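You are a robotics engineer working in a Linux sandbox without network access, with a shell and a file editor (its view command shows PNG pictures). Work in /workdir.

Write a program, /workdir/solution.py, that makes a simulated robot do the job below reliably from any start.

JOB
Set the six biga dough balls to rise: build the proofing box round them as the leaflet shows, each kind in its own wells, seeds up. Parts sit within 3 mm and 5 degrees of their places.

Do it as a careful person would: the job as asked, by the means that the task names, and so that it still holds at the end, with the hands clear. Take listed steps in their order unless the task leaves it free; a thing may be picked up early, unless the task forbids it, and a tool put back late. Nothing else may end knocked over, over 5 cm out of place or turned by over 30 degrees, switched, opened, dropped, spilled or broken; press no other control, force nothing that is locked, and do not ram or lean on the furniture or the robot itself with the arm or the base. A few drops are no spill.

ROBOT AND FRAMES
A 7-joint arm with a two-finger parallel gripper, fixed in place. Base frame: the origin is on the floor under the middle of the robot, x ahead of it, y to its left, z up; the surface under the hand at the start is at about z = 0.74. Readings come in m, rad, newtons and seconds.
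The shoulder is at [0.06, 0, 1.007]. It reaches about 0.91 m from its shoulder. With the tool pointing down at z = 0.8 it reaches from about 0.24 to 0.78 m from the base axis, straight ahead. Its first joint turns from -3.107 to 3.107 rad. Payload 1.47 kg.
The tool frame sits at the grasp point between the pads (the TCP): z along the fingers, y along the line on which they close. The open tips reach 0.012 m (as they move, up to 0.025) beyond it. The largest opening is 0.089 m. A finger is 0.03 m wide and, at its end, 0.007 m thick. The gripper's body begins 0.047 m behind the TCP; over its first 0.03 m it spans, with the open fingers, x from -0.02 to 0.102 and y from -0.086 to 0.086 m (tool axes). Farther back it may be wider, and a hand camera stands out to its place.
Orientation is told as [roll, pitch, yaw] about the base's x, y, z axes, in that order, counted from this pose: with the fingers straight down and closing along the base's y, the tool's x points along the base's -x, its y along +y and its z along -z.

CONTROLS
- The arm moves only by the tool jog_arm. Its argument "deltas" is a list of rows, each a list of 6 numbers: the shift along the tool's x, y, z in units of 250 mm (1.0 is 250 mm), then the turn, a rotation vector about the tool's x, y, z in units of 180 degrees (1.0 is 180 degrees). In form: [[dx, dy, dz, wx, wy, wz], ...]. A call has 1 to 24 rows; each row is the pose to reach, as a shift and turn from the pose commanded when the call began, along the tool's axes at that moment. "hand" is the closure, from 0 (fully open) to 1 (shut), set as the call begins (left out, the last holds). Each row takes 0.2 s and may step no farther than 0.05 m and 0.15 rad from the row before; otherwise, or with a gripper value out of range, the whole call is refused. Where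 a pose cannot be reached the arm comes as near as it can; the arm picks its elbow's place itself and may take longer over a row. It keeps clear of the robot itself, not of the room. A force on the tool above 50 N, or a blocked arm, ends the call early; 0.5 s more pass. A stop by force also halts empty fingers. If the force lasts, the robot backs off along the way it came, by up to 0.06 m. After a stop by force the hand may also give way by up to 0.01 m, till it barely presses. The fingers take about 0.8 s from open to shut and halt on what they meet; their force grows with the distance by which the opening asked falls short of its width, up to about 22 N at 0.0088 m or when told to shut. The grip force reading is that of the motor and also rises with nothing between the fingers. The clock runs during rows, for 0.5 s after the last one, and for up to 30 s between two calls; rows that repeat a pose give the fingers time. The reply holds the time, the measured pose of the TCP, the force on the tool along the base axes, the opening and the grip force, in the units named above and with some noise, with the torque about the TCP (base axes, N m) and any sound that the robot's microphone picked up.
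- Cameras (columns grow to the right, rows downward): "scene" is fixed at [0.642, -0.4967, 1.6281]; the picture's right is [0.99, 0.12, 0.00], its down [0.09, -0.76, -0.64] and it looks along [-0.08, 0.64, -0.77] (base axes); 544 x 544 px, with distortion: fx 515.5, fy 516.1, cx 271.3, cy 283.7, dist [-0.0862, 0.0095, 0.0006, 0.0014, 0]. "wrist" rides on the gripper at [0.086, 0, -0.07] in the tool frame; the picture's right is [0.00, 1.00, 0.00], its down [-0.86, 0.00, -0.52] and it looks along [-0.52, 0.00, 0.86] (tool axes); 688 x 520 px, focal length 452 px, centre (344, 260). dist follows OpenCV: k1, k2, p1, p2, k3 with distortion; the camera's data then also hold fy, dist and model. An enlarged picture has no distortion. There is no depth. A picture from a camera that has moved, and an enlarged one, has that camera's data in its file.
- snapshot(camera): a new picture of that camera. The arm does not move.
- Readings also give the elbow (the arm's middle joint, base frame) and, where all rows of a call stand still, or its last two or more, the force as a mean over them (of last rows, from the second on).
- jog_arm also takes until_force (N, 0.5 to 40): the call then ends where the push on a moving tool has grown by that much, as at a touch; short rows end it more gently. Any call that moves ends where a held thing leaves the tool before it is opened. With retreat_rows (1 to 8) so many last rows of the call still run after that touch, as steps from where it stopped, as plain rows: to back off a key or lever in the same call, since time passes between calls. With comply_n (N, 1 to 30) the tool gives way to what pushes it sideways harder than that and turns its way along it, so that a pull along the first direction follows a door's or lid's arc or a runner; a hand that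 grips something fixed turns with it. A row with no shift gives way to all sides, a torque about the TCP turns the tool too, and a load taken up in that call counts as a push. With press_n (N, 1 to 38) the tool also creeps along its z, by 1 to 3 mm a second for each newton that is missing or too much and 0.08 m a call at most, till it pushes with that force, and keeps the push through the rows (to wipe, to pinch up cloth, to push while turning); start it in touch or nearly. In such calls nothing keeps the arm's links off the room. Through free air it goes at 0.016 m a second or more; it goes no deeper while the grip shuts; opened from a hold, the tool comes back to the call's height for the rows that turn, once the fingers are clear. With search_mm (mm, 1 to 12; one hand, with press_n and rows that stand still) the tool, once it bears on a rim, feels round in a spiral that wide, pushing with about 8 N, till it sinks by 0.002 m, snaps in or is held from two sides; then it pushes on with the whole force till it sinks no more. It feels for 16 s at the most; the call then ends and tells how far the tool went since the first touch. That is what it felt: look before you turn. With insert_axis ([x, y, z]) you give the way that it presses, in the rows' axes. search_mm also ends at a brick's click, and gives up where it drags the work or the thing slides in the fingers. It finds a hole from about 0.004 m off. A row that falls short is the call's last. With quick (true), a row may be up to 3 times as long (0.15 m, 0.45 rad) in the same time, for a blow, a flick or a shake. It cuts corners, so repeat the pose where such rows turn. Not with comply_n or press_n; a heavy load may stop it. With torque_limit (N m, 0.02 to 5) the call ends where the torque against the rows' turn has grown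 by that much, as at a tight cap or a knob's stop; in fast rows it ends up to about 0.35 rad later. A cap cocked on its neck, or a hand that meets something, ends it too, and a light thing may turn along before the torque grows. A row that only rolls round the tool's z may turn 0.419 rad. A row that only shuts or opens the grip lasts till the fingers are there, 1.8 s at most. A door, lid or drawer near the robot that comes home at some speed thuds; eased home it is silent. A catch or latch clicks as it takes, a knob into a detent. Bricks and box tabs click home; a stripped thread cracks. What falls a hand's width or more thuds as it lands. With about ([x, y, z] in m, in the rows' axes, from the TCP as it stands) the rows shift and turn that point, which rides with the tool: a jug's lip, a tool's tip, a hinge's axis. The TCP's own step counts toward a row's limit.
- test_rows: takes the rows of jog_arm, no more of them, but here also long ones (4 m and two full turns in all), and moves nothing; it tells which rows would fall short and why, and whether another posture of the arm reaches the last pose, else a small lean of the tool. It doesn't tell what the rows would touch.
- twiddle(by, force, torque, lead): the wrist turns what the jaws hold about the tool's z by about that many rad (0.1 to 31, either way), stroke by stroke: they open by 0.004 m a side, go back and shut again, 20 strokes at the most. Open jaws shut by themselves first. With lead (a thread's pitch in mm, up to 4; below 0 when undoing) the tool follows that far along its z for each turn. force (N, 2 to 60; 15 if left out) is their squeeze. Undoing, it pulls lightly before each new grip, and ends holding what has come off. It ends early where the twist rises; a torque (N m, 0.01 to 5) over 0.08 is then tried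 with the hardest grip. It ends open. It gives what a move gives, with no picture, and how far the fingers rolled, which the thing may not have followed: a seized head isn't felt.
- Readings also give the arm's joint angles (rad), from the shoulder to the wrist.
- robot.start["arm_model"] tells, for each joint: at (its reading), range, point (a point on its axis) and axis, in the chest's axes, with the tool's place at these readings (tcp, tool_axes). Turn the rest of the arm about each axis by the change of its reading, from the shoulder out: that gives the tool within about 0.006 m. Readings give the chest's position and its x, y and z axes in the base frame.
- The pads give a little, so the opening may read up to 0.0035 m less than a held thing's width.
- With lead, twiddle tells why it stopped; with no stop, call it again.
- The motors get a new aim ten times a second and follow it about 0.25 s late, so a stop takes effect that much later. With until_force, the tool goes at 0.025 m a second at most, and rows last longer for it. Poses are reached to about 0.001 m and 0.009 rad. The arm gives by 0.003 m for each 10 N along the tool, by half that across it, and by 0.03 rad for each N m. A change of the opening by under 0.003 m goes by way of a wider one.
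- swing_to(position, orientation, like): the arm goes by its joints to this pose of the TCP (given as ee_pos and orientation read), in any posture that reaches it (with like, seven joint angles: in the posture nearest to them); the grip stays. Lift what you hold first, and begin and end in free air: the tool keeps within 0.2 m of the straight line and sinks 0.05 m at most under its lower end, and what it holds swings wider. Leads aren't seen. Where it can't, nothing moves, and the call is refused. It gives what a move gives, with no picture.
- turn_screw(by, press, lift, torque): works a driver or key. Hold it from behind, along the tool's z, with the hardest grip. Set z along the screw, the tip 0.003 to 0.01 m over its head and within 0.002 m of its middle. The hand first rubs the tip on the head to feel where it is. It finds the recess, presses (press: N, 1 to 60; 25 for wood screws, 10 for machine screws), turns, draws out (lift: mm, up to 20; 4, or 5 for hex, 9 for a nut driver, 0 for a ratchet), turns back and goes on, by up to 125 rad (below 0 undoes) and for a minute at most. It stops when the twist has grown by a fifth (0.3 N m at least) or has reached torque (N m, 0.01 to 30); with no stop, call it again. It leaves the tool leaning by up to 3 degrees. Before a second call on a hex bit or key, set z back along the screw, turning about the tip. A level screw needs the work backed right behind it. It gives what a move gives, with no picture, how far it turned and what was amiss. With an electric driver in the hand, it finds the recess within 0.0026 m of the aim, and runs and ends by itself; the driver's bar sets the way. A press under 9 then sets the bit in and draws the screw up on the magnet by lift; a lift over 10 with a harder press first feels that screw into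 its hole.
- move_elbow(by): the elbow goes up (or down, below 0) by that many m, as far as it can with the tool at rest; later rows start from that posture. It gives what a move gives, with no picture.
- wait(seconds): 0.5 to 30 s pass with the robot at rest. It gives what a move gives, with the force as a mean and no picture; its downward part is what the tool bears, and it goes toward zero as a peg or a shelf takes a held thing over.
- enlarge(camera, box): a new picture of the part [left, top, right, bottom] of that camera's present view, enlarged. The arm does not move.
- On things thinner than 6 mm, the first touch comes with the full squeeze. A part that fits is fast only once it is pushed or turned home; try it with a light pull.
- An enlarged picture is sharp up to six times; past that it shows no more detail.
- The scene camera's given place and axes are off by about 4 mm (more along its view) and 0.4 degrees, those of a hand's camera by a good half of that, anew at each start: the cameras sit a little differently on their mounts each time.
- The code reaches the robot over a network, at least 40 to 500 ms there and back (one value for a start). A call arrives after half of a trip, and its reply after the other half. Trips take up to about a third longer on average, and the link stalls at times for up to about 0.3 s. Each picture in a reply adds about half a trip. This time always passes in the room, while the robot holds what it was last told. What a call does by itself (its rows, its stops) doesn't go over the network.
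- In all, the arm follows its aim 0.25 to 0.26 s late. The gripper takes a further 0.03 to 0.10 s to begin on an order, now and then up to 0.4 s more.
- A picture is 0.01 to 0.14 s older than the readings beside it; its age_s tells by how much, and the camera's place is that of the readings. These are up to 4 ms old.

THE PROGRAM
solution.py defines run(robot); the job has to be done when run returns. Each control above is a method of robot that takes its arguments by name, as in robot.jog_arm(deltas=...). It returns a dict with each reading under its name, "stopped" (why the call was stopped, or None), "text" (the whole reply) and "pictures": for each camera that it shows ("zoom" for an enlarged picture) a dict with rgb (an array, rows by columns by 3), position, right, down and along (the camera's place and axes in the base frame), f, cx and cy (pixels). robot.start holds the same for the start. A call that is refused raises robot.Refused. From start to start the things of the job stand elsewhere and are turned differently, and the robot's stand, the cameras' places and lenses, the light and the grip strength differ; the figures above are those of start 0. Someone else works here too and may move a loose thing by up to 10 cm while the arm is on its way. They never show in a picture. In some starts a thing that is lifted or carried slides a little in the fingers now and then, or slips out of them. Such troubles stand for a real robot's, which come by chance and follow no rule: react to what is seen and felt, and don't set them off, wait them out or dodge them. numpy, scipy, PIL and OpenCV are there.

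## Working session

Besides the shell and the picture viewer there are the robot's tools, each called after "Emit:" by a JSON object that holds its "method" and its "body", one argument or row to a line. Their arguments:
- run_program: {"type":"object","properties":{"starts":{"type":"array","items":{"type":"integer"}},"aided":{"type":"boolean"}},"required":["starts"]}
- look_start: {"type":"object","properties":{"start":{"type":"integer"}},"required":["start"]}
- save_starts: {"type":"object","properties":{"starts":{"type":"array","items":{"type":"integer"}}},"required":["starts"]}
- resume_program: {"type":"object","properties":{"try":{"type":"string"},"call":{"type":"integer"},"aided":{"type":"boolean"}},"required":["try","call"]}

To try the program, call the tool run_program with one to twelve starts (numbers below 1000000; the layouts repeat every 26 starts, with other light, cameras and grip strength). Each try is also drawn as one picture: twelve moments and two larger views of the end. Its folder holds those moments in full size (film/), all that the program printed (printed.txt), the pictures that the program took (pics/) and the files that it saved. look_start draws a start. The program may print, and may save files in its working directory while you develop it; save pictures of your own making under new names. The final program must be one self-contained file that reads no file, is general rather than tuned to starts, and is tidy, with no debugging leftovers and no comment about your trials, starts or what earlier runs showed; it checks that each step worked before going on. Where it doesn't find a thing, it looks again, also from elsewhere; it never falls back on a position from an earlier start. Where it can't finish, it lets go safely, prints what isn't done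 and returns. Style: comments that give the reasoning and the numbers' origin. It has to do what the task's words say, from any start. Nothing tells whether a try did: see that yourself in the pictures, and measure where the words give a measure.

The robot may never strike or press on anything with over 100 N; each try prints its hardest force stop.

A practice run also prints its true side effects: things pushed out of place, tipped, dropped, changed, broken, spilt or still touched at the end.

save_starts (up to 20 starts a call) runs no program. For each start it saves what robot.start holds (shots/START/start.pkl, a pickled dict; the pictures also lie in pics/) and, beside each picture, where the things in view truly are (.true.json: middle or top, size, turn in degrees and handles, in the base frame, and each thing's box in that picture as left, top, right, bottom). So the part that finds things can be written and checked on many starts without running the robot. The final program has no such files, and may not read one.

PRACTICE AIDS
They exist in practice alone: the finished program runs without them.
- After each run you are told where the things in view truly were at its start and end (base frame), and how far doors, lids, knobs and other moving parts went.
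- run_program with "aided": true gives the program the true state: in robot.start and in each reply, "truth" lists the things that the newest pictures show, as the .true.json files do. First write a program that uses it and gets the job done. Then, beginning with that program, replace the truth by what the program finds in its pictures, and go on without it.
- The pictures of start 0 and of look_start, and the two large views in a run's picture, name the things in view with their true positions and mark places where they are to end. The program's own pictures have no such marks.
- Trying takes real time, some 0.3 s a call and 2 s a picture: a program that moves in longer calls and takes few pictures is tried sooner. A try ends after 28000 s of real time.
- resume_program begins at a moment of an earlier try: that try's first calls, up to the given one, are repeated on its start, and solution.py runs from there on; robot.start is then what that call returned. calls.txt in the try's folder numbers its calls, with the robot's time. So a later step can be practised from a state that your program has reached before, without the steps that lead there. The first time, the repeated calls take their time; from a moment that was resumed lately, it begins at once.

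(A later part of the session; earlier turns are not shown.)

```bash
cd /workdir/dev; cat src/50_vision.py src/55_match.py src/65_find.py
```

```text
# --------------------------------------------------------------------------------------
# Pictures, and fitting shapes to them
# --------------------------------------------------------------------------------------

def hand_boxes(gap):
    """The hand as (low corner, high corner) boxes in the tool frame, in m."""
    g, tip = gap / 2 / MM, tip_depth(gap) / MM
    spread = 52 + 34 * gap / FULL_GAP
    boxes = []
    for s in (1, -1):
        boxes += [((-16, 16), (s * g, s * (g + 7.5)), (tip - 41, tip)),             # pad
                  ((-9, 9), (s * g, s * (g + 14.5)), (tip - 41, tip - 8.5)),        # its back
                  ((-14, 14), (s * g, s * (g + 19)), (tip - 56, tip - 40)),         # knuckle
                  ((-10, 10), (s * g, s * (g + 36)), (-60, tip - 52))]              # link
    boxes += [((-10, 10), (-spread, spread), (-95, tip - 59)),                      # outer links
              ((-28, 28), (-53, 53), (-100, -47)), ((-42, 42), (-55, 55), (-290, -100)),
              ((28, 112), (-15, 15), (-128, -66)),                                  # camera
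              ((-56, -28), (-18, 18), (-124, -83))]                                 # rear box
    return np.sort(np.array(boxes, float), axis=2).transpose(0, 2, 1) * MM


class Lens:
    """The correction from a camera's reported pose to its true one, and its colour cast."""

    def __init__(self):
        self.fix, self.cast = np.eye(4), np.zeros(2, np.float32)

    def balance(self, views):
        """Takes the green of the table as the zero of all hues."""
        hues = np.vstack([view.hues[view.free > 0][::7] for view in views])
        self.cast = np.median(hues[(hues < -0.04).all(1)], axis=0)


def blurred(image, sigma):
    return cv2.GaussianBlur(image, (0, 0), sigma)


def despeckled(image, size):
    """The image without its bright specks of up to size pixels."""
    size = int(np.clip(size, 3, 41)) | 1
    return cv2.morphologyEx(image, cv2.MORPH_OPEN,
                            cv2.getStructuringElement(cv2.MORPH_ELLIPSE, (size, size)))


class View:
    """One picture, with the camera's pose and the hand's at that moment."""

    def __init__(self, reading, camera, lens):
        picture = reading["pictures"][camera]
        self.lens, self.tool, self.gap = lens, tool_pose(reading), reading["finger_gap"]
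        self.rgb = blurred(picture["rgb"].astype(np.float32), 0.6)
        # Ratios of colours stay the same in light and shade, hence the logarithm.
        self.log = np.log(self.rgb + 6)
        self.hues = self.log[..., ::2] - self.log[..., 1:2]
        axes = np.column_stack([picture["right"], picture["down"], picture["along"]])
        self.reported = pose(picture["position"], Rotation.from_matrix(axes).as_matrix())
        self.focal = np.array([picture["f"], picture.get("fy", picture["f"])])
        self.centre = np.array([picture["cx"], picture["cy"]]) - 0.5
        self.size = np.array(self.rgb.shape[1::-1])
        self.load = []                      # (shape, pose) of what the hand holds
        self.free = np.ones(self.rgb.shape[:2], np.uint8)
        for low, high in hand_boxes(self.gap)[:8]:
            corners = list(itertools.product(*zip(low - 1.5 * MM, high + 1.5 * MM)))
            pixels, depth = self.project(apply(self.tool, corners))
            if depth.min() > 0:
                cv2.fillConvexPoly(self.free, cv2.convexHull(pixels.astype(np.int32)), 0)

    @property
    def camera(self):
        return self.reported @ self.lens.fix

    @property
    def eye(self):
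        return self.camera[:3, 3]

    def project(self, points):
        local = apply(inverse(self.camera), points)
        depth = local[..., 2]
        return self.centre + self.focal * local[..., :2] / np.maximum(depth, 1e-3)[..., None], depth

    def on_level(self, pixels, z):
        """The points at height z that the pixels show."""
        flat = (np.asarray(pixels, float) - self.centre) / self.focal
        rays = np.concatenate([flat, np.ones_like(flat[..., :1])], -1) @ self.camera[:3, :3].T
        return self.eye + rays * ((z - self.eye[2]) / rays[..., 2:])

    def cover(self, parts):
        """A mask of the pixels that the parts, given as (shape, pose), take up."""
        mask = np.zeros_like(self.free)
        for shape, where in parts:
            for solid in shape.solids:
                pixels, depth = self.project(apply(where, solid.corners))
                if depth.min() > 0.01:
                    cv2.fillConvexPoly(mask, cv2.convexHull(pixels.round().astype(np.int32)), 1)
        return cv2.dilate(mask, np.ones((5, 5), np.uint8))

    def shows(self, points, border=3):
        """Which points lie in the picture and not behind a finger."""
        pixels, depth = self.project(points)
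        good = (depth > 0.02) & ((pixels > border) & (pixels < self.size - 1 - border)).all(-1)
        u, v = pixels[good].round().astype(int).T
        good[good] = self.free[v, u] > 0
        return good


def sample(image, pixels):
    pixels = pixels.astype(np.float32)
    return cv2.remap(image, pixels[..., 0], pixels[..., 1], cv2.INTER_LINEAR,
                     borderMode=cv2.BORDER_REPLICATE)


def visible_edges(view, shape, where, hiding, most=700):
    """The shape's edge points that the view shows; hiding lists (shape, pose) in the way."""
    rows = shape.edges(apply(inverse(where), view.eye))
    rows = rows[view.shows(apply(where, rows[:, 0]))]
    rows = rows[::len(rows) // most + 1]
    for other, place in [*hiding, *view.load]:
        if len(rows):
            back = inverse(place)
            rows = rows[other.entry(apply(back, view.eye), apply(back @ where, rows[:, 0])) > 0.995]
    return rows


def edge_normals(view, where, rows):
    """For each edge point, the direction in the picture that leads outward across it."""
    points = apply(where, rows[:, 0])
    tangent, outward = (view.project(points + 1e-4 * rows[:, k] @ where[:3, :3].T)[0]
                        - view.project(points)[0] for k in (1, 2))
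    normal = unit(tangent)[:, ::-1] * (1, -1)
    return normal * np.where(np.sum(normal * outward, 1) < 0, -1, 1)[:, None]


def find_edges(view, where, rows, window):
    """Looks across each expected edge, within window pixels, for the steepest step.

    Returns the pixels found, the outward normals and the steps' strengths (0 for none)."""
    pixels, normal = view.project(apply(where, rows[:, 0]))[0], edge_normals(view, where, rows)
    tangent = normal[:, ::-1] * (1, -1)
    offsets = np.arange(-window - 1, window + 1.01, 0.5)
    across = pixels[:, None] + offsets[:, None] * normal[:, None]
    profile = sum(sample(view.rgb, across + k * tangent[:, None]) for k in (-1.2, 0, 1.2)) / 3
    fall = profile[:, :-2] - profile[:, 2:]
    fall = np.where(rows[:, 3].any(1, keepdims=True), np.sum(fall * rows[:, 3:], 2),
                    np.linalg.norm(fall, axis=2))
    left, middle, right = fall[:, :-2], fall[:, 1:-1], fall[:, 2:]
    offsets = offsets[2:-2]
    peaks = np.where((middle >= left) & (middle > right), np.maximum(middle, 0), 0)
    best = np.argmax(peaks * np.exp(-0.7 * (offsets / window) ** 2), axis=1)
    index = np.arange(len(rows)), best
    bend = np.minimum(left[index] - 2 * middle[index] + right[index], -1e-6)
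    found = offsets[best] + 0.5 * np.clip(0.5 * (left[index] - right[index]) / bend, -0.5, 0.5)
    return pixels + found[:, None] * normal, normal, peaks[index]


WEAKEST_EDGE = 2.5                        # grey levels per pixel; the grain stays below it

# A pose matched to pictures. support tells from 0 to 1 how well all its edges were found,
# firm the same for those that most surely tell whether it is still there.
Fit = namedtuple("Fit", "where support firm")


def fit(shape, where, views, slack, reach, hiding=(), frame=None, lens_slack=(0,) * 6):
    """Moves a shape until its edges lie on those in the views, first looking reach (m) far.

    slack holds how far it may be from the first guess, as three shifts (m) and three turns
    (rad) along the axes of frame; a 0 holds that direction. With lens_slack the camera's
    mounting is fitted too."""
    frame = pose(where[:3, 3]) if frame is None else frame
    slack = np.r_[slack, lens_slack]
    free, lens = slack > 0, views[0].lens
    first, first_fix, state = where, lens.fix, np.zeros(12)
    for number, share in enumerate((1, 0.7, 0.45, 0.25, 0, 0)):
        if number % 2 == 0:
            edges = [visible_edges(view, shape, where, hiding) for view in views]
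        matches, strength, window = [], [], []
        for view, rows in zip(views, edges):
            if len(rows):
                # Errors count in pixels, or in the shape's own roughness where that is more.
                scale = view.focal[0] / np.median(view.project(apply(where, rows[:, 0]))[1])
                least = max(1.0, shape.rough * scale)
                wide = max(share * reach * scale, 2 * least)
                pixels, normal, step = find_edges(view, where, rows, wide)
                matches.append((view, rows[:, 0], pixels, normal / least))
                strength, window = np.r_[strength, step], np.r_[window, [wide / least] * len(rows)]
        if not matches:
            lens.fix = first_fix
            return Fit(first, 0, 0)
        weight = (strength > WEAKEST_EDGE) * np.minimum(strength / (np.median(strength) + 1), 1)
        for cut in (window, window * 0.7, np.maximum(window * 0.5, 1.2)):
            errors, jacobians = [], []
            for view, local, pixels, normal in matches:
                points = apply(where, local)
                seen = apply(inverse(view.camera), points)
                errors.append(np.sum(normal * (pixels - view.project(points)[0]), 1))
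                pull = normal * view.focal / seen[:, 2:]
                pull = np.c_[pull, -np.sum(pull * seen[:, :2], 1) / seen[:, 2]]
                in_frame = pull @ view.camera[:3, :3].T @ frame[:3, :3]
                lever = apply(inverse(frame), points) - state[:3]
                jacobians.append(np.c_[in_frame, np.cross(lever, in_frame),
                                       -pull, -np.cross(seen, pull)])
            error, jacobian = np.concatenate(errors), np.vstack(jacobians)[:, free]
            # Neighbouring edge points share their errors, so each counts for little.
            w = 0.3 * weight * np.maximum(1 - (error / cut) ** 2, 0) ** 2
            prior = 1 / slack[free] ** 2
            state[free] += np.linalg.solve(jacobian.T @ (w[:, None] * jacobian) + np.diag(prior),
                                           jacobian.T @ (w * error) - prior * state[free])
            where = frame @ pose(state[:3], turn(state[3:6])) @ inverse(frame) @ first
            lens.fix = first_fix @ pose(state[6:9], turn(state[9:]))
    # A part that has slid along its length still matches its long edges, so both sorts of
    # edge must be found, and in the newest view, before its place is trusted.
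    found = (np.abs(error) < 1.2) & (weight > 0)
    newest, lengthwise = found[len(found) - len(edges[-1]):], np.abs(edges[-1][:, 1, 0]) > 0.7
    firm = min(newest[sort].sum() / max(sort.sum(), 8) for sort in (lengthwise, ~lengthwise))
    return Fit(where, found.sum() / max(len(found), 100), firm)


SEED_LINE = 14 * MM                       # the seeds reach down to about a ball's widest part


def outline_scores(view, shape, where, shifts, hiding, width):
    """For each shift of a shape, how well its edges stand out in the view (0 to 1), and the
    share of them that can be seen. Colours are compared width (m) either side of an edge."""
    rows = visible_edges(view, shape, where, hiding, most=110)
    if len(rows) < 12:
        return np.zeros((2, len(shifts)))
    points = apply(where, rows[:, 0])
    pixels, depth = view.project(points + shifts[:, None])
    scale = view.focal[0] / np.median(depth)
    normal = edge_normals(view, where, rows) * max(width * scale, 1.0)
    # Only the part of the picture that is needed gets filtered.
    low = np.clip(pixels.min((0, 1)) - 8 * MM * scale, 0, view.size - 8).astype(int)
    high = np.clip(pixels.max((0, 1)) + 8 * MM * scale, 8, view.size).astype(int)
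    image, at = view.log[low[1]:high[1], low[0]:high[0]], pixels - low

    def contrast(picture):
        picture = blurred(picture, 0.5 * max(width * scale, 1.0))
        step = sample(picture, at - normal) - sample(picture, at + normal)
        grey = step.mean(2, keepdims=True)
        size = np.sqrt(np.square(grey[..., 0]) + 4 * np.square(step - grey).sum(2))
        return size / (size + 0.1)          # a faint edge counts nearly as much as a sharp one

    score = contrast(image)
    if shape is BALL:
        # Seeds make edges everywhere. So the seeded part is judged without its specks, and
        # specks beyond the outline show that it is in the wrong place.
        plain = despeckled(image, SPECK * scale)
        specks = blurred(np.minimum((image - plain).mean(2), 0.3), MM * scale)
        score = np.where(rows[:, 0, 2] > SEED_LINE, contrast(plain), score)
        score -= 2 * sample(specks, at + unit(normal) * 3 * MM * scale)
    seen = sample(view.free, pixels) * ((pixels > 2) & (pixels < view.size - 3)).all(2)
    return np.array([(score * seen).sum(1) / np.maximum(seen.sum(1), 0.7 * len(rows)),
                     np.full(len(shifts), min(len(rows) / 60, 1))])


def search(shape, where, views, spans, hiding=(), axes=np.eye(3), finest=0.5 * MM):
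    """Tries all shifts within spans (m, along axes), first on a coarse grid, then on finer
    ones round the best. Unlike fit, this cannot be caught by a wrong edge nearby."""
    spans, step = np.array(spans, float), max(max(spans) / 8, 2 * MM)
    while True:
        steps = [step * np.arange(-n, n + 1) for n in np.floor(spans / step + 0.5)]
        shifts = np.stack(np.meshgrid(*steps), -1).reshape(-1, 3) @ axes.T
        score, share = np.stack([outline_scores(view, shape, where, shifts, hiding,
                                                max(0.6 * step, MM)) for view in views], 1)
        mean = (score * share).sum(0) / np.maximum(share.sum(0), 1)
        where = shifted(where, shifts[mean.argmax()])
        if step <= finest:
            return Fit(where, mean.max(), score[-1, mean.argmax()])
        spans, step = np.minimum(spans, step), step / 2


# --------------------------------------------------------------------------------------
# Finding things
# --------------------------------------------------------------------------------------

CELL = 4 * MM               # the grid of the maps that show the table from above


def likeness(view, tint, scale):
    """From 0 to 1, how well each pixel fits a tint; scale is in pixels per metre."""
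    hues, specks = view.hues - view.lens.cast, 0
    if tint[2] != ANY:
        grey = view.log[..., 1]
        specks = blurred(np.minimum(grey - despeckled(grey, SPECK * scale), 0.3), 3 * MM * scale)
        hues = blurred(hues, 2 * MM * scale)
    return np.prod([np.clip(np.minimum(value - low, high - value) / 0.04 + 0.5, 0, 1)
                    * np.ones_like(view.free, np.float32)
                    for value, (low, high) in zip((hues[..., 0], hues[..., 1], specks), tint)], 0)


class Overhead:
    """A part of the table as seen from straight above, pieced together from views."""

    def __init__(self, views, outline):
        """outline holds points on the table; things are looked for within their hull."""
        self.views, self.corner = views, outline.min(0) - 0.1
        self.size = tuple(int(side / CELL) for side in outline.max(0) + 0.1 - self.corner)
        self.within = np.zeros(self.size[::-1], np.uint8)
        cv2.fillConvexPoly(self.within, cv2.convexHull(self.cells(outline)), 1)

    def cells(self, points):
        return ((points[..., :2] - self.corner) / CELL).round().astype(np.int32)

    def place(self, column, row):
        return self.corner + CELL * np.array([column, row]).T

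    def bare_table(self):
        """Points at which the views show the table's green; stray green elsewhere is left out."""
        green = cv2.erode(np.uint8(self.map(GREEN, TABLE) > 0.2), np.ones((3, 3), np.uint8))
        _, patch = cv2.connectedComponents(cv2.dilate(green, np.ones((21, 21), np.uint8)))
        if not green.any():
            raise Trouble("the table is not seen")
        return self.place(*np.nonzero(green & (patch == np.bincount(patch[green > 0]).argmax()))[::-1])

    def map(self, tint, z, known=()):
        """+0.5 where the views show the tint at height z, -0.5 where not, 0 where unseen.

        Pixels that show a known thing count against the tint, but only a little, as that
        thing may be hiding the one looked for."""
        total = 0
        cells = np.array([[CELL, 0, self.corner[0]], [0, CELL, self.corner[1]], [0, 0, z], [0, 0, 1]])
        for view in self.views:
            taken = view.cover([*known, *view.load])
            match = likeness(view, tint, view.focal[0] / (view.eye[2] - z)) * (1 - taken) - 0.5
            weight = view.free * (1 - np.float32(0.8) * taken)
            lens = np.vstack([np.c_[np.diag(view.focal), view.centre], (0, 0, 1)])
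            total += cv2.warpPerspective(np.dstack([match * weight, weight]).astype(np.float32),
                                         lens @ inverse(view.camera)[:3] @ cells, self.size,
                                         flags=cv2.INTER_LINEAR | cv2.WARP_INVERSE_MAP)
        return total[..., 0] / np.maximum(total[..., 1], 0.2)

    def sightings(self, kind, z, known, most):
        """(score, pose) where the kind's footprint has its tint and the surroundings do not."""
        tinted = self.map(kind.tint, z + kind.face, known)
        radius = np.hypot(*kind.shape.corners.T[:2]).max()
        half = int(radius / CELL) + 5
        yaws = np.arange(0, 2 * np.pi / len(kind.turns), max(2 * CELL / radius, 4 * DEG))
        scores = []
        for yaw in yaws:
            inside = np.zeros((2 * half + 1,) * 2, np.uint8)
            for solid in kind.shape.solids:
                flat = apply(level(0, 0, 0, yaw), solid.corners)[:, :2] / CELL + half
                cv2.fillConvexPoly(inside, cv2.convexHull((16 * flat).astype(np.int32)), 1, shift=4)
            around = cv2.dilate(inside, np.ones((7, 7), np.uint8)) - inside
            kernel = np.float32(inside / inside.sum() - around / around.sum())
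            scores.append(cv2.filter2D(tinted, -1, kernel, borderType=cv2.BORDER_CONSTANT))
        best, which, found = np.max(scores, 0) * self.within, np.argmax(scores, 0), []
        while len(found) < most and best.max() > 0.1:
            row, column = np.unravel_index(best.argmax(), best.shape)
            found.append((best.max(), level(*self.place(column, row), z, yaws[which[row, column]])))
            span = np.maximum(0.9 * kind.shape.box[1, :2], 0.02)
            spent = apply(found[-1][1], [(*span * c, 0) for c in CORNERS])
            cv2.fillConvexPoly(best, self.cells(spent), 0)
        return found

    def identify(self, kind, known, count, riders=()):
        """The poses of up to count things of a kind, the surest first. known lists the (shape,
        pose) of other things, riders those of what sits in this one, in its own frame."""
        carrier = {BALL: BOARD, THERMOMETER: BLOCK}.get(kind.shape)
        masks = [part for part in known if part[0] is not carrier]
        spare = 10 if kind is FLOURED else 2        # flour on the board has the same tint
        matches = []
        for z in kind.levels:
            for tinted, where in self.sightings(kind, z, masks, count + spare):
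                hiding = known + [(shape, where @ seat) for shape, seat in riders]
                matches.append((tinted, pin_down(kind, where, self.views, hiding)))
        found = []
        for tinted, match in sorted(matches, key=lambda m: -m[0] - 2 * m[1].support):
            note("   cand", kind.name, tinted, match.support, match.where[:3, 3] / MM)
            if match.support > kind.proof and all(distance(match.where, w) > 0.03 for w in found):
                found.append(match.where)
        return found[:count]


def thermometer_rests(x, y, ways=4):
    """The ways in which the thermometer can rest with its head over a point: on its rim and
    its stem's tip, on its rim alone, on its face, and upright on the block."""
    for tilt, height, headings in ((72, 22, 24), (90, 21, 24), (180, 6.5, 1), (0, 71.5, 1))[:ways]:
        for k in range(headings):
            axes = turn(UP * 2 * np.pi * k / headings) @ turn((0, tilt * DEG, 0))
            yield pose(np.array([x, y, TABLE + height * MM]) - axes @ THERMOMETER_HEAD, axes)


def pin_down(kind, where, views, hiding):
    """Matches a kind's edges to the views, from a sighting that may be a centimetre off."""
    views = [view for view in views if view.shows(apply(where, kind.shape.corners)).mean() > 0.2]
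    if not views:
        return Fit(where, 0, 0)
    if kind.shape is BALL:
        return search(BALL, at_height(where, TABLE + 6 * MM), views, (0.014, 0.014, 0.006), hiding)
    if kind is K_THERMOMETER:
        tried = [search(THERMOMETER, rest, views[-3:], (14 * MM, 14 * MM, 0), hiding, finest=2 * MM)
                 for rest in thermometer_rests(*where[:2, 3])]
        fits = [fit(THERMOMETER, t.where, views, (0.003, 0.003, 0.002, 0.04, 0.04, 0.15), 3 * MM,
                    hiding, pose(apply(t.where, THERMOMETER_HEAD)))
                for t in sorted(tried, key=lambda t: -t.support)[:6]]
        return max(fits, key=lambda f: f.support)
    for reach in (12 * MM, 4 * MM):
        found = fit(kind.shape, where, views, kind.rest_slack * (2, 2, 1, 1, 1, 1), reach, hiding,
                    level(*where[:3, 3], yaw_of(where)))
        where = found.where
    return found
```

```bash
cd /workdir/dev; cat src/70_cell.py src/75_watch.py
```

```text
# --------------------------------------------------------------------------------------
# Getting about without touching anything
# --------------------------------------------------------------------------------------

CAMERA_AT = np.array([0.086, 0, -0.07])    # the hand's camera in the tool frame
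CAMERA_LEAN = 31.1 * DEG                   # between its line of sight and the fingers
OVERHEAD = 15 * MM                         # room kept over the tallest part on the way


def looking_at(target, reach, yaw, pitch=CAMERA_LEAN):
    """The tool's pose that puts target in the middle of the picture."""
    axes = tool_axes(yaw, pitch)
    sight = axes @ np.array([-np.sin(CAMERA_LEAN), 0, np.cos(CAMERA_LEAN)])
    return pose(np.asarray(target) - reach * sight - axes @ CAMERA_AT, axes)


def backed(tool, by):
    return shifted(tool, -by * tool[:3, 2])


def lean_of(tool):
    return np.arccos(np.clip(-tool[2, 2], -1, 1))


def box_corners(boxes):
    pick = np.array(list(itertools.product((0, 1), repeat=3)))
    return boxes[:, pick, (0, 1, 2)].reshape(-1, 3)


def box_distance(points, boxes):
    """The least distance between any point and any box."""
    outside = np.maximum(boxes[:, :1] - points, points - boxes[:, 1:])
    return np.sqrt(np.square(np.maximum(outside, 0)).sum(2).min(initial=1.0))


class Cell:
    """The arm, its camera, and what is known to stand on the table."""

    def __init__(self, robot):
        self.robot, self.arm, self.lens = robot, Arm(robot), Lens()
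        self.things = [Thing(kind) for kind in KINDS for _ in range(kind.count)]
        self.held = self.in_hand = None     # the thing held, and its pose in the tool frame
        self.table = np.zeros((0, 2))       # points at which the table has been seen bare

    def picture(self):
        view = View({**self.arm.reading, **self.robot.snapshot(camera="wrist")}, "wrist", self.lens)
        if self.held:
            view.load = [(self.held.kind.shape, view.tool @ self.in_hand)]
        return view

    def others(self, thing):
        return [t for t in self.things if t is not thing and t is not self.held]

    def obstacles(self, besides=None, near=None):
        cloud = np.vstack([np.zeros((0, 3))] + [t.cloud for t in self.others(besides)])
        return cloud if near is None else cloud[np.hypot(*(cloud - near[:3, 3]).T[:2]) < 0.35]

    def room(self, tool, gap, cloud, laden=False):
        """How far the hand, and what it holds if laden, is from the table and the cloud."""
        boxes = hand_boxes(gap)
        corners = apply(tool, box_corners(boxes))
        near = ((cloud > corners.min(0) - 0.03) & (cloud < corners.max(0) + 0.03)).all(1)
        least = min(corners[:, 2].min() - TABLE,
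                    box_distance(apply(inverse(tool), cloud[near]), boxes))
        if laden and self.held:
            local = apply(inverse(tool @ self.in_hand), cloud)
            least = min(least, box_distance(local, self.held.kind.shape.box[None]))
        return least

    def ceiling(self):
        """The height above which there is nothing but the leaflet."""
        tops = [(t.kind.shape.corners @ t.where[2, :3]).max() + t.where[2, 3] for t in self.things
                if t.kind is not K_LEAFLET and t is not self.held]
        return max(tops + [TABLE + POST_TOP * MM]) + OVERHEAD

    def aloft(self, tool, gap, laden):
        """The pose from which the hand can travel: over a load, or back along the fingers."""
        corners = box_corners(hand_boxes(gap))
        if laden and self.held:
            corners = np.vstack([corners, apply(self.in_hand, self.held.kind.shape.corners)])
        short = max(self.ceiling() - apply(tool, corners)[:, 2].min(), 0)
        aside = np.zeros(2) if laden and self.held else tool[:2, 2] / tool[2, 2]
        way = np.r_[aside / max(np.linalg.norm(aside) / 0.7, 1), 1]
        return self.arm.within_reach(shifted(tool, short * way)) if short else tool

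    def goes_straight(self, start, goal):
        """Large parts are carried level and in a line; the joints' own way is surer otherwise."""
        return self.held is not None and max(lean_of(start), lean_of(goal)) < 10 * DEG

    def leg(self, start, goal):
        """Poses on the way from start to goal."""
        first, last = self.arm.posture(start), self.arm.posture(goal)
        if last is None:
            return None
        first = self.arm.joints if first is None else first
        shares = np.linspace(0, 1, int(np.abs(last - first).max() / 0.15) + 6)[1:-1]
        poses = [self.arm.forward(first + s * (last - first))[0] for s in shares]
        if self.goes_straight(start, goal):
            for s, p in zip(shares, poses):
                p[:3, 3] = start[:3, 3] + s * (goal[:3, 3] - start[:3, 3])
        return poses

    def rise(self):
        up = self.aloft(self.arm.aim, self.arm.gap, True)
        if distance(up, self.arm.aim) > 2 * MM:
            self.arm.move(up, step=0.025)

    def travel(self, goal):
        """Goes to a pose aloft: directly, or by a point higher up and nearer to the robot."""
        self.rise()
        start, cloud = self.arm.aim, self.obstacles()
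        (a, _), (b, _) = self.arm.bearing(start[:3, 3]), self.arm.bearing(goal[:3, 3])
        routes = [[goal]] + [[raised(start, up), raised(goal, up), goal] for up in (0.03, 0.07)]
        for radius, up, p in itertools.product((0.45, 0.36), (0.04, 0.12), (goal, start)):
            z = max(start[2, 3], goal[2, 3]) + up
            via = pose(self.arm.pivots[0] * (1, 1, 0) + turn(UP * (a + b) / 2) @ (radius, 0, z),
                       tool_axes(yaw_of(p)))
            routes.append([via, goal])
        for route in routes:
            legs = [self.leg(*ends) for ends in zip([start] + route, route)]
            if all(leg is not None and all(self.room(p, self.arm.gap, cloud, True) > 10 * MM
                                           for p in leg) for leg in legs):
                for p in route:
                    if self.goes_straight(self.arm.aim, p):
                        self.arm.move(p, spin=self.arm.spin_to(p))
                    else:
                        self.arm.swing(p)
                return
        raise Trouble("no free way for the hand")

    def look_at(self, target, reach, heading=None, pitch=CAMERA_LEAN):
        """Takes a picture of target, as nearly from the wanted side and slant as there is room."""
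        arm, cloud = self.arm, self.obstacles()
        self.rise()
        if not self.held and arm.asked_gap < FULL_GAP - 3 * MM:
            arm.set_gap(FULL_GAP)
        heading = yaw_of(arm.aim) if heading is None else heading
        changes = sorted(itertools.product(np.arange(-8, 8) * np.pi / 8, np.arange(-3, 2) * 0.25),
                         key=lambda c: abs(c[0]) + 3 * abs(c[1]))
        for turned, tipped in changes:
            tool = looking_at(target, reach, heading + turned, pitch + tipped)
            tool = raised(tool, self.aloft(tool, arm.gap, True)[2, 3] - tool[2, 3])
            if arm.posture(tool) is not None and self.room(tool, arm.gap, cloud, True) > 25 * MM:
                self.travel(tool)
                return self.picture()
        raise Trouble("no place to look from")


# --------------------------------------------------------------------------------------
# Keeping track of where things are
# --------------------------------------------------------------------------------------

HOST_SLACK = (2 * MM, 2 * MM, 0, 0, 0, 0.008)       # for what has been measured well before
WORKSPACE = np.array([(-0.5, -1.1), (1.2, 1.1)])    # a little more than the arm can reach


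class Missing(Trouble):
    def __init__(self, thing):
        super().__init__(f"the {thing.kind.name} is not where it was")
        thing.lost = True


def upright_frame(p):
    """The same pose of a round thing, spun about its own axis so that its y is level."""
    axis = p[:3, 2]
    return pose(p[:3, 3], turn(UP * np.arctan2(axis[1], axis[0])) @ turn((0, tilt_of(p), 0)))


class Watcher(Cell):
    def one(self, kind):
        return next(t for t in self.things if t.kind is kind)

    def in_the_way(self, thing):
        return [(t.kind.shape, t.where) for t in self.others(thing) if not t.lost]

    def relocate(self, thing, where):
        """Notes a thing's new pose; what sits in it has come along."""
        for other in self.things:
            if other.rides_on(thing):
                other.where = where @ inverse(thing.where) @ other.where
        thing.where = upright_frame(where) if thing.kind is K_THERMOMETER else where

    def match(self, thing, views, reach, slack=None):
        """Measures a thing near its known pose; None if it is not there."""
        if slack is None:
            # What sits in its seat has a known height.
            slack = thing.kind.rest_slack * (1, 1, not thing.host, 1, 1, 1)
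        if thing.kind.shape is BALL:
            found = search(BALL, thing.where, views, slack[:3], self.in_the_way(thing))
            return found.where if found.firm > 0.5 else None
        found = fit(thing.kind.shape, thing.where, views, slack, reach, self.in_the_way(thing),
                    level(*thing.where[:3, 3], yaw_of(thing.where)))
        return found.where if found.support > 0.35 and found.firm > 0.2 else None

    def refit(self, thing, views, reach=6 * MM, slack=None):
        where = self.match(thing, views, reach, slack)
        if where is None:
            raise Missing(thing)
        self.relocate(thing, where)

    def survey(self, offset):
        """Pictures from straight above, along two arcs round the robot as far as the table goes.

        Walls may stand at its edges, so the hand stays well inside the part already seen."""
        arm, views = self.arm, []
        foot = arm.pivots[0] * (1, 1, 0)
        first = arm.bearing(self.robot.start["ee_pos"])[0] + offset
        spots = [foot + turn(UP * (first + 0.38 * k)) @ (radius, 0, TABLE)
                 for k in sorted(range(-7, 8), key=abs) for radius in (0.42, 0.66)]
        open_spots = [0]
        while open_spots:
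            spot = spots.pop(open_spots[0])
            try:
                views.append(self.look_at(spot, 0.54, arm.bearing(spot)[0] + np.pi))
            except Trouble:
                if not views:
                    raise
            self.lens.balance(views)
            bare = Overhead(views, WORKSPACE).bare_table()
            self.table = np.unique(np.vstack([self.table, bare]), axis=0)
            sides = ConvexHull(self.table).equations
            open_spots = sorted((k for k, s in enumerate(spots) if (sides @ (*s[:2], 1)).max() < -0.1),
                                key=lambda k: np.linalg.norm(spots[k] - spot))
        return views

    def seek(self, views, outline):
        """Looks for the lost things in the views, within an outline on the table."""
        overhead = Overhead(views, outline)
        for kind in KINDS:
            lost = [t for t in self.things if t.kind is kind and t.lost]
            if not lost:
                continue
            riders = [t for t in self.things if t.rides_on(lost[0])]
            known = [(t.kind.shape, t.where) for t in self.others(None)
                     if not t.lost and t not in riders]
            seats = [(t.kind.shape, inverse(lost[0].where) @ t.where) for t in riders]
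            for thing, where in zip(lost, overhead.identify(kind, known, len(lost), seats)):
                # Of the turns that look alike, the one nearest to how it stood.
                where = min((where @ turned for turned in kind.turns),
                            key=lambda p: abs(wrap(yaw_of(p) - yaw_of(thing.where))))
                self.relocate(thing, where)
                thing.lost, thing.host, thing.seat = False, None, None
                note("FOUND", kind.name, where[:3, 3] / MM, yaw_of(where) / DEG, tilt_of(where) / DEG)

    def lacking(self):
        return [t for t in self.things if t.lost and (t.kind.grips or t.kind is K_BASE)]

    def confirm(self, views):
        """Measures anew all that stands loose; what is in view but not in its place is lost."""
        for thing in self.others(None):
            if not (thing.lost or thing.host):
                found = pin_down(thing.kind, thing.where, views, self.in_the_way(thing))
                if found.support > thing.kind.proof:
                    self.relocate(thing, found.where)
                elif found.support:
                    note("LOST", thing.kind.name, found.support)
                    thing.lost = True

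    def take_stock(self):
        """Looks over the whole table, if need be a second time from other places."""
        views = []
        for offset in (0, 0.19):
            views += self.survey(offset)
            self.confirm(views)
            self.seek(views, self.table)
            if not self.lacking():
                break
        return views

    def look_round(self, point):
        """Looks for lost things near a point. Another worker moves a thing by 0.1 m at most."""
        near = self.table[np.hypot(*(self.table - point[:2]).T) < 0.25]
        facing, views = self.arm.bearing(point)[0] + np.pi, []
        for side, slant in ((0, 0), (1.3, 20), (-1.3, 20), (np.pi, 10)):
            views.append(self.look_at(point, 0.42, facing + side, CAMERA_LEAN - slant * DEG))
            if len(views) > 1:
                self.seek(views, np.vstack([near, point[:2]]))
                if not self.lacking():
                    return
        self.take_stock()

    def calibrate(self, views):
        """Fits the camera's mounting to the base, seen from all round."""
        base = self.one(K_BASE)
        middle = base.where[:3, 3] + 0.05 * UP
        facing = self.arm.bearing(middle)[0] + np.pi
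        close = [self.look_at(middle, 0.33, facing + side, CAMERA_LEAN - slant * DEG)
                 for side, slant in ((-2.2, 15), (-1, 35), (0, 0), (1, 35), (2.2, 15))]
        base.where = level(*base.where[:2, 3], TABLE, yaw_of(base.where))
        for reach in (8 * MM, 3 * MM):
            base.where = fit(BASE, base.where, views + close, (0.01, 0.01, 0.002, 0, 0, 0.05),
                             reach, lens_slack=[0.003] * 3 + [0.006] * 3).where
        if any(self.match(base, [view], 3 * MM, HOST_SLACK) is None for view in close):
            self.lens.fix = np.eye(4)
            raise Missing(base)
        for thing in self.others(base):
            if not thing.lost and thing.kind.grips and thing.kind is not K_THERMOMETER:
                found = pin_down(thing.kind, thing.where, views + close, self.in_the_way(thing))
                thing.where = found.where if found.support > 0.45 else thing.where
```

```bash
cd /workdir/dev; cat src/80_skills.py; cat res.py lg.sh rl.py build.py ed.py
```

```text
# --------------------------------------------------------------------------------------
# Choosing grips
# --------------------------------------------------------------------------------------

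APPROACH_PLAY = 10 * MM     # the fingers come down this much wider than the part
RELEASE_PLAY = 4 * MM       # and leave this much wider, as there is little room in the box
LAST_STRETCH = 0.04         # so far they come and go along their own direction


class Planner(Watcher):
    def reaches(self, tool):
        """Whether the arm can work at this pose and lift a part from there."""
        if any(self.arm.posture(p, 0.16) is None for p in (tool, raised(tool, 0.03))):
            return False
        lifted = self.arm.within_reach(at_height(tool, self.ceiling() + 0.1))
        return all(self.arm.posture(p) is not None for p in (backed(tool, LAST_STRETCH), lifted))

    def effort(self, tool, gap, cloud, limit):
        """How awkward it is to bring the hand to this pose; inf where it is over limit."""
        lean = lean_of(tool)
        least = 4 * MM / max(limit - 3 * lean ** 2, 1e-6)       # the room that limit asks for
        least = max(least, 1.0 * MM)
        if lean > 60 * DEG or least > 12 * MM:
            return np.inf
        room = min(self.room(tool, gap, cloud), 12 * MM)
        if room < least or not self.reaches(tool):
            return np.inf
        near = backed(tool, LAST_STRETCH)
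        top = self.aloft(backed(near, 0.02), gap, False)
        for p in [backed(tool, LAST_STRETCH / 2), near, *Arm.line(near, top)]:
            room = min(room, self.room(p, gap, cloud))
            if room < least:
                return np.inf
        return np.inf if self.arm.posture(top) is None else 4 * MM / room + 3 * lean ** 2

    def best_place(self, thing, in_hand, width, places, limit=99):
        """Of the places, with all the turns that leave the part the same, the easiest."""
        best, chosen = limit, None
        for place in places:
            cloud = self.obstacles(thing, place)
            for turned in thing.kind.turns:
                tool = place @ turned @ inverse(in_hand)
                cost = self.effort(tool, width + RELEASE_PLAY, cloud, best - 0.01)
                if cost < best:
                    best, chosen = cost, place @ turned
        return best, chosen

    def choose_grip(self, thing, where, places, grips=None):
        """The grip that is easiest both for taking a thing at where and for setting it down
        at one of the places, or None."""
        cloud, placing, best, chosen = self.obstacles(thing, where), {}, 99, None
        grips = thing.kind.grips if grips is None else grips
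        for grip in sorted(grips, key=lambda g: g.cost + lean_of(where @ g.taking)):
            # Grips that differ only by a turn that leaves the part the same set it down alike.
            alike = min(tuple((t @ grip.tool).round(4).flat) for t in thing.kind.turns)
            limit = best - grip.cost - placing.get(alike, 0.33) - 0.01
            cost = self.effort(where @ grip.taking, grip.width + APPROACH_PLAY, cloud, limit)
            if cost < limit:
                if alike not in placing:
                    placing[alike] = self.best_place(thing, inverse(grip.tool), grip.width,
                                                     places, best)[0]
                if grip.cost + cost + placing[alike] < best:
                    best, chosen = grip.cost + cost + placing[alike], grip
        return chosen

    def resting_places(self, thing, goal):
        """Places on the bare table, in easy reach, from which a thing can be taken to goal."""
        spots = self.table[::7]
        spots = spots[np.abs(np.hypot(*(spots - self.arm.pivots[0, :2]).T) - 0.48) < 0.1]
        sides = ConvexHull(self.table).equations
        room = np.minimum(KDTree(self.obstacles(thing)[:, :2]).query(spots)[0],
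                          -(spots @ sides[:, :2].T + sides[:, 2]).max(1))
        x, y = spots[room.argmax()]
        if room.max() < thing.kind.shape.radius + 0.02:
            return []
        if thing.kind is K_THERMOMETER:
            places = list(thermometer_rests(x, y, ways=2))[::2]
        else:
            places = [level(x, y, TABLE, yaw * DEG) for yaw in range(0, 180, 30)]
        return [place for place in places if self.choose_grip(thing, place, [goal])]


# --------------------------------------------------------------------------------------
# Taking and setting down
# --------------------------------------------------------------------------------------

class Bump(Trouble):
    """The hand touched something where all should be free."""


class Builder(Planner):
    def creep(self, goal, step=0.02):
        """A straight move near other things. A light touch ends it, and the hand goes back."""
        start = self.arm.aim
        stop = self.arm.jog(Arm.line(start, goal, step) + [goal], until_force=4)
        if stop and distance(self.arm.tool, goal) > 2.5 * MM:
            self.arm.move(start, step=0.02)
            raise Bump("the hand touched something on its way")

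    def grasp(self, thing, grip):
        """Closes the hand on a thing, measuring its place twice on the way down; returns the
        force on the empty hand."""
        arm, gap = self.arm, grip.width + APPROACH_PLAY
        self.rise()
        if abs(arm.asked_gap - gap) > 1 * MM:
            arm.set_gap(gap)
        self.travel(self.aloft(backed(thing.where @ grip.taking, LAST_STRETCH + 0.02), gap, False))
        views = [self.picture()]
        self.refit(thing, views)
        self.creep(backed(thing.where @ grip.taking, LAST_STRETCH))
        views.append(self.picture())
        self.refit(thing, views, 3 * MM)
        empty = arm.feel()
        self.creep(thing.where @ grip.taking, 5 * MM)
        self.shut_on(thing, grip)
        return empty

    def take(self, thing, grip):
        arm, empty = self.arm, self.grasp(thing, grip)
        self.held, self.grip = thing, grip
        self.in_hand = inverse(arm.tool) @ thing.where @ grip.taking @ inverse(grip.tool)
        self.taken_from, thing.host, thing.seat = thing.where, None, None
        arm.move(raised(arm.aim, 0.03), step=0.012)
        weight = empty[2] - arm.feel()[2]
        note("weight", weight)
        # A pane weighs under 1 N. If it jams in its slot, the stand's 3 N come up with it.
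        if thing.kind in PANES and weight > 2.3:
            self.sink(0.03, 2 * MM, 8)
            self.open_and_leave(grip.width + APPROACH_PLAY)
            raise Missing(thing)
        self.rise()
        self.see_load(6 * MM)

    def shut_on(self, thing, grip):
        """Hard parts get the full grip. Dough gets about half: the force grows with the
        opening asked falling short of the width, by 2.5 N a millimetre."""
        arm, soft = self.arm, thing.kind.shape is BALL
        arm.set_gap(grip.width - (6 if soft else 20) * MM)
        if soft and arm.gap < grip.width - 2 * MM:
            arm.set_gap(arm.gap - 5.5 * MM)
        if not self.holds() or not -(12 if soft else 4.5) * MM < arm.gap - grip.width < 3 * MM:
            note("shut to", arm.gap / MM)
            self.open_and_leave(max(grip.width, arm.gap) + APPROACH_PLAY)
            raise Missing(thing)

    def holds(self):
        return self.arm.gap > self.arm.asked_gap + 1.2 * MM

    def open_and_leave(self, gap):
        self.arm.set_gap(gap)
        self.held = None
        self.arm.move(backed(self.arm.aim, LAST_STRETCH), step=0.015)
        self.rise()

    def see_load(self, reach):
        """Takes a picture and measures in it how the part sits in the fingers."""
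        view, kind = self.picture(), self.held.kind
        view.load, guess = [], view.tool @ self.in_hand
        if kind.shape is BALL:
            found = search(BALL, guess, [view], kind.hand_slack[:3], axes=view.tool[:3, :3])
        else:
            found = fit(kind.shape, guess, [view], kind.hand_slack, reach, frame=view.tool)
        if not self.holds() or found.support < 0.3:
            raise Trouble(f"the {kind.name} is not seen in the hand")
        self.in_hand, view.load = inverse(view.tool) @ found.where, [(kind.shape, found.where)]
        return view

    def height_over(self, place):
        return (self.arm.tool @ self.in_hand)[2, 3] - place[2, 3]

    def sink(self, depth, step, force=3):
        """Goes straight down until the load touches; returns whether it did."""
        count = max(int(np.ceil(depth / step)), 1)
        stop = self.arm.jog([raised(self.arm.aim, -depth * (k + 1) / count) for k in range(count)],
                            until_force=force)
        if not self.holds():
            raise Trouble(f"the {self.held.kind.name} slipped out")
        return bool(stop)

    def enter(self, place, entry):
        """Lowers the load from just over the seat's rim to just under it, if it will go."""
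        arm, free = self.arm, self.arm.feel()
        rim = raised(arm.aim, entry - self.height_over(place))
        for sweep in range(3):
            touched = self.sink(arm.aim[2, 3] - rim[2, 3] + 3 * MM, 1 * MM)
            push = arm.feel() - free
            note("entry", touched, push, push[3:] @ place[:3, 1], (self.height_over(place) - entry) / MM)
            if not touched and push[2] < 1.5 and abs(push[3:] @ place[:3, 1]) < 0.1:
                return True
            if sweep < 2:
                # Caught on the rim: lean on it lightly and sweep across the slot.
                size = (1 + 0.5 * sweep) * MM
                arm.jog([shifted(rim, place[:3, :3] @ (x * size, y * size, -1.5 * MM))
                         for x in (0, 1, -1) for y in (0, 1, 2, 1, 0, -1, -2, -1)][1:]
                        + [raised(rim, -1.5 * MM)])
        return False

    def bed(self, place, unsure):
        """Lowers the load until it rests, slowly over the last stretch; returns how far it
        then is above its place. In a slot it may rub, so it is pushed harder there."""
        force = 7 if self.held.kind.entry > 0.02 else 3
        for _ in range(5):
            before = self.height_over(place)
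            if not (before - unsure > 5 * MM and self.sink(before - unsure, 5 * MM, force)):
                self.sink(self.height_over(place) + 3 * MM, 1 * MM, force)
            left = self.height_over(place)
            note("left", left / MM)
            if left < unsure - 2 * MM or left > before - 1 * MM:
                break
        return left

    def centre(self, place):
        """The arm wanders by a millimetre or so as it sinks. Where no seat guides the load,
        it is lifted a little and set down again if that has happened."""
        for _ in range(2):
            miss = (place - self.arm.tool @ self.in_hand)[:3, 3] * (1, 1, 0)
            note("centre", miss / MM)
            if np.linalg.norm(miss) < 1.2 * MM:
                return
            up = raised(self.arm.aim, 2 * MM)
            self.arm.move(up, shifted(up, whole_steps(miss, SHIFT_STEP)))
            self.sink(4 * MM, 1 * MM)

    def let_go(self, place):
        self.relocate(self.held, place)
        self.open_and_leave(self.grip.width + RELEASE_PLAY)

    def easiest(self, places):
        place = self.best_place(self.held, self.in_hand, self.grip.width, places)[1]
        if place is None:
            raise Trouble(f"the {self.held.kind.name} cannot be set down as it is held")
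        return place

    def lay_down(self, places):
        """Puts the load down on the table, at one of the places."""
        place = self.easiest(places)
        self.travel(self.aloft(place @ inverse(self.in_hand), self.arm.gap, True))
        self.see_load(6 * MM)
        self.creep(raised(place, 0.02) @ inverse(self.in_hand))
        self.bed(place, 12 * MM)
        self.let_go(place)

    def set_down(self, host, seat):
        """Sets the load in a seat of host. Load and host are measured in the same pictures,
        so the arm's own errors, a millimetre or so, drop out."""
        arm, thing, kind = self.arm, self.held, self.held.kind
        place = self.easiest([host.where @ seat])
        turned = inverse(host.where) @ place
        # A ball that lay askew hangs lower than it seems to.
        unsure = (11 if kind.shape is BALL else 5) * MM
        over = raised(turned, kind.entry + unsure)
        # The camera looks back under the hand, so from beyond the seat it sees more of host.
        above = self.aloft(place @ inverse(self.in_hand), arm.gap, True)
        self.travel(shifted(above, 0.05 * unit(above[:3, 0] * (1, 1, 0))))
        from_above = self.see_load(6 * MM)
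        self.refit(host, [from_above], 5 * MM, HOST_SLACK)
        for _ in range(3):
            tool = host.where @ over @ inverse(self.in_hand)
            arm.move(at_height(tool, arm.aim[2, 3]))
            self.creep(tool)
            close = self.picture() if kind.shape is BALL else self.see_load(3 * MM)
            self.refit(host, [from_above, close], 3 * MM, HOST_SLACK)
            arm.settle(host.where @ over @ inverse(self.in_hand), self.in_hand[:3, 3])
            start, place = arm.aim, host.where @ turned
            if kind.entry == 0 or self.enter(place, kind.entry):
                if self.bed(place, unsure) < unsure - 2 * MM:
                    if kind.entry == 0:
                        self.centre(place)
                    thing.host, thing.seat = host, seat
                    return self.let_go(place)
            arm.move(start, step=0.02)
        raise Trouble(f"the {kind.name} does not go in")


import sys,pickle,glob,numpy as np
sys.path.insert(0,'/workdir/dev')
from build import build
d=glob.glob('/workdir/runs/'+sys.argv[1]+'*')[0]; n=int(sys.argv[2]); last=int(sys.argv[3]) if len(sys.argv)>3 else 16
drv=sys.argv[4] if len(sys.argv)>4 else 'dev/x_run.py'
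st=[e[1] for e in pickle.load(open(d+'/log.pkl','rb')) if e[0]=='state' and e[1]['n']==n][0]
model=pickle.load(open('/workdir/shots/0/start.pkl','rb'))['arm_model']
open('/tmp/x_state.py','w').write('STATE = pickle.loads(%r)\nMODEL = %r\nLAST = %d\n'%(pickle.dumps(st),model,last))
build(['dev/x_debug.py',drv,'/tmp/x_state.py']); build((),'/workdir/dev/S.py')
print(d,'call',st['call']-1,st['clock'])
#!/bin/bash
# lg.sh RUN from to : compact log between two call numbers
awk -v a=$2 -v b=$3 '/^#/{n=substr($1,2)+0} n>=a&&n<=b' runs/$1*/log.txt | grep -v snapshot | sed -E "s/jog_arm/j/; s/ q3 [-0-9.]*//; s/\{'hand': ([0-9.]{1,5})[0-9]*\}/h\1/; s/\{'until_force': ([0-9.]*)\}/u\1/; s/stopped in row ([0-9]*): the force.*/TOUCH\1/" | cut -c1-${4:-150}
import pickle,numpy as np,json,glob,os
from dl import *
from S import *
np.set_printoptions(suppress=True,linewidth=200,precision=2)
class Run:
    def __init__(s,d):
        d=glob.glob('runs/'+d+'*')[0] if not os.path.exists(d) else d
        s.dir=d; s.log=pickle.load(open(d+'/log.pkl','rb'))
        s.V=[e for e in s.log if e[0]=='view']; s.fits=[e for e in s.log if e[0]=='fit']
        fs=sorted(glob.glob(d+'/pics/*.png'),key=lambda f:int(os.path.basename(f).split('_')[0]))[-len(s.V):]
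        s.file={e[1]:f for e,f in zip(s.V,fs)}; s.e={e[1]:e for e in s.V}
        s.lens=Lens(); L=[e[1] for e in s.log if e[0]=='lens']
        if L: s.lens.fix=L[-1]
    def view(s,n,lens=None):
        e=s.e[n]; p=load(s.file[n]); T=e[2]
        v=View({'pictures':{'w':p},'ee_pos':T[:3,3],'orientation':Rot.from_matrix(T[:3,:3]@FINGERS_DOWN).as_euler('xyz'),'finger_gap':e[3]},'w',lens or s.lens)
        v.raw=p['rgb']; v.n=n; v.truth=e[4]; return v
    def fitsof(s,n): return [(getattr(S,e[1]),e[3]) for e in s.fits if e[4] and e[4][-1]==n and e[1]]
    def show(s,ns,cols=3,scale=.75,out='v/a.png'):
        ims=[]
        for n in ns:
            I=Image.fromarray(draw(s.view(n),s.fitsof(n))); ImageDraw.Draw(I).text((3,3),'#%d'%n,fill='red'); ims.append(np.array(I))
        mont(ims,out,cols,scale)
if __name__=='__main__':
    import sys
    r=Run(sys.argv[1]); r.show([int(a) for a in sys.argv[4:]],int(sys.argv[2]),float(sys.argv[3]))
import glob,sys
def build(extra=(),out='/workdir/solution.py',skip=()):
    fs=[f for f in sorted(glob.glob('/workdir/dev/src/*.py')) if not any(s in f for s in skip)]
    open(out,'w').write(''.join(open(f).read() for f in fs+list(extra)).rstrip('\n')+'\n')
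if __name__=='__main__':
    build(sys.argv[1:]); build((),'/workdir/dev/S.py')
def sub(f,a,b,n=1):
    p='/workdir/dev/src/'+f; s=open(p).read(); assert s.count(a)>=1,(f,a)
    if n==1: assert s.count(a)==1,(f,a,s.count(a))
    open(p,'w').write(s.replace(a,b))
def between(f,a,b,new):
    p='/workdir/dev/src/'+f; s=open(p).read(); i=s.index(a); j=s.index(b,i) if b else len(s)
    open(p,'w').write(s[:i]+new+s[j:])
```

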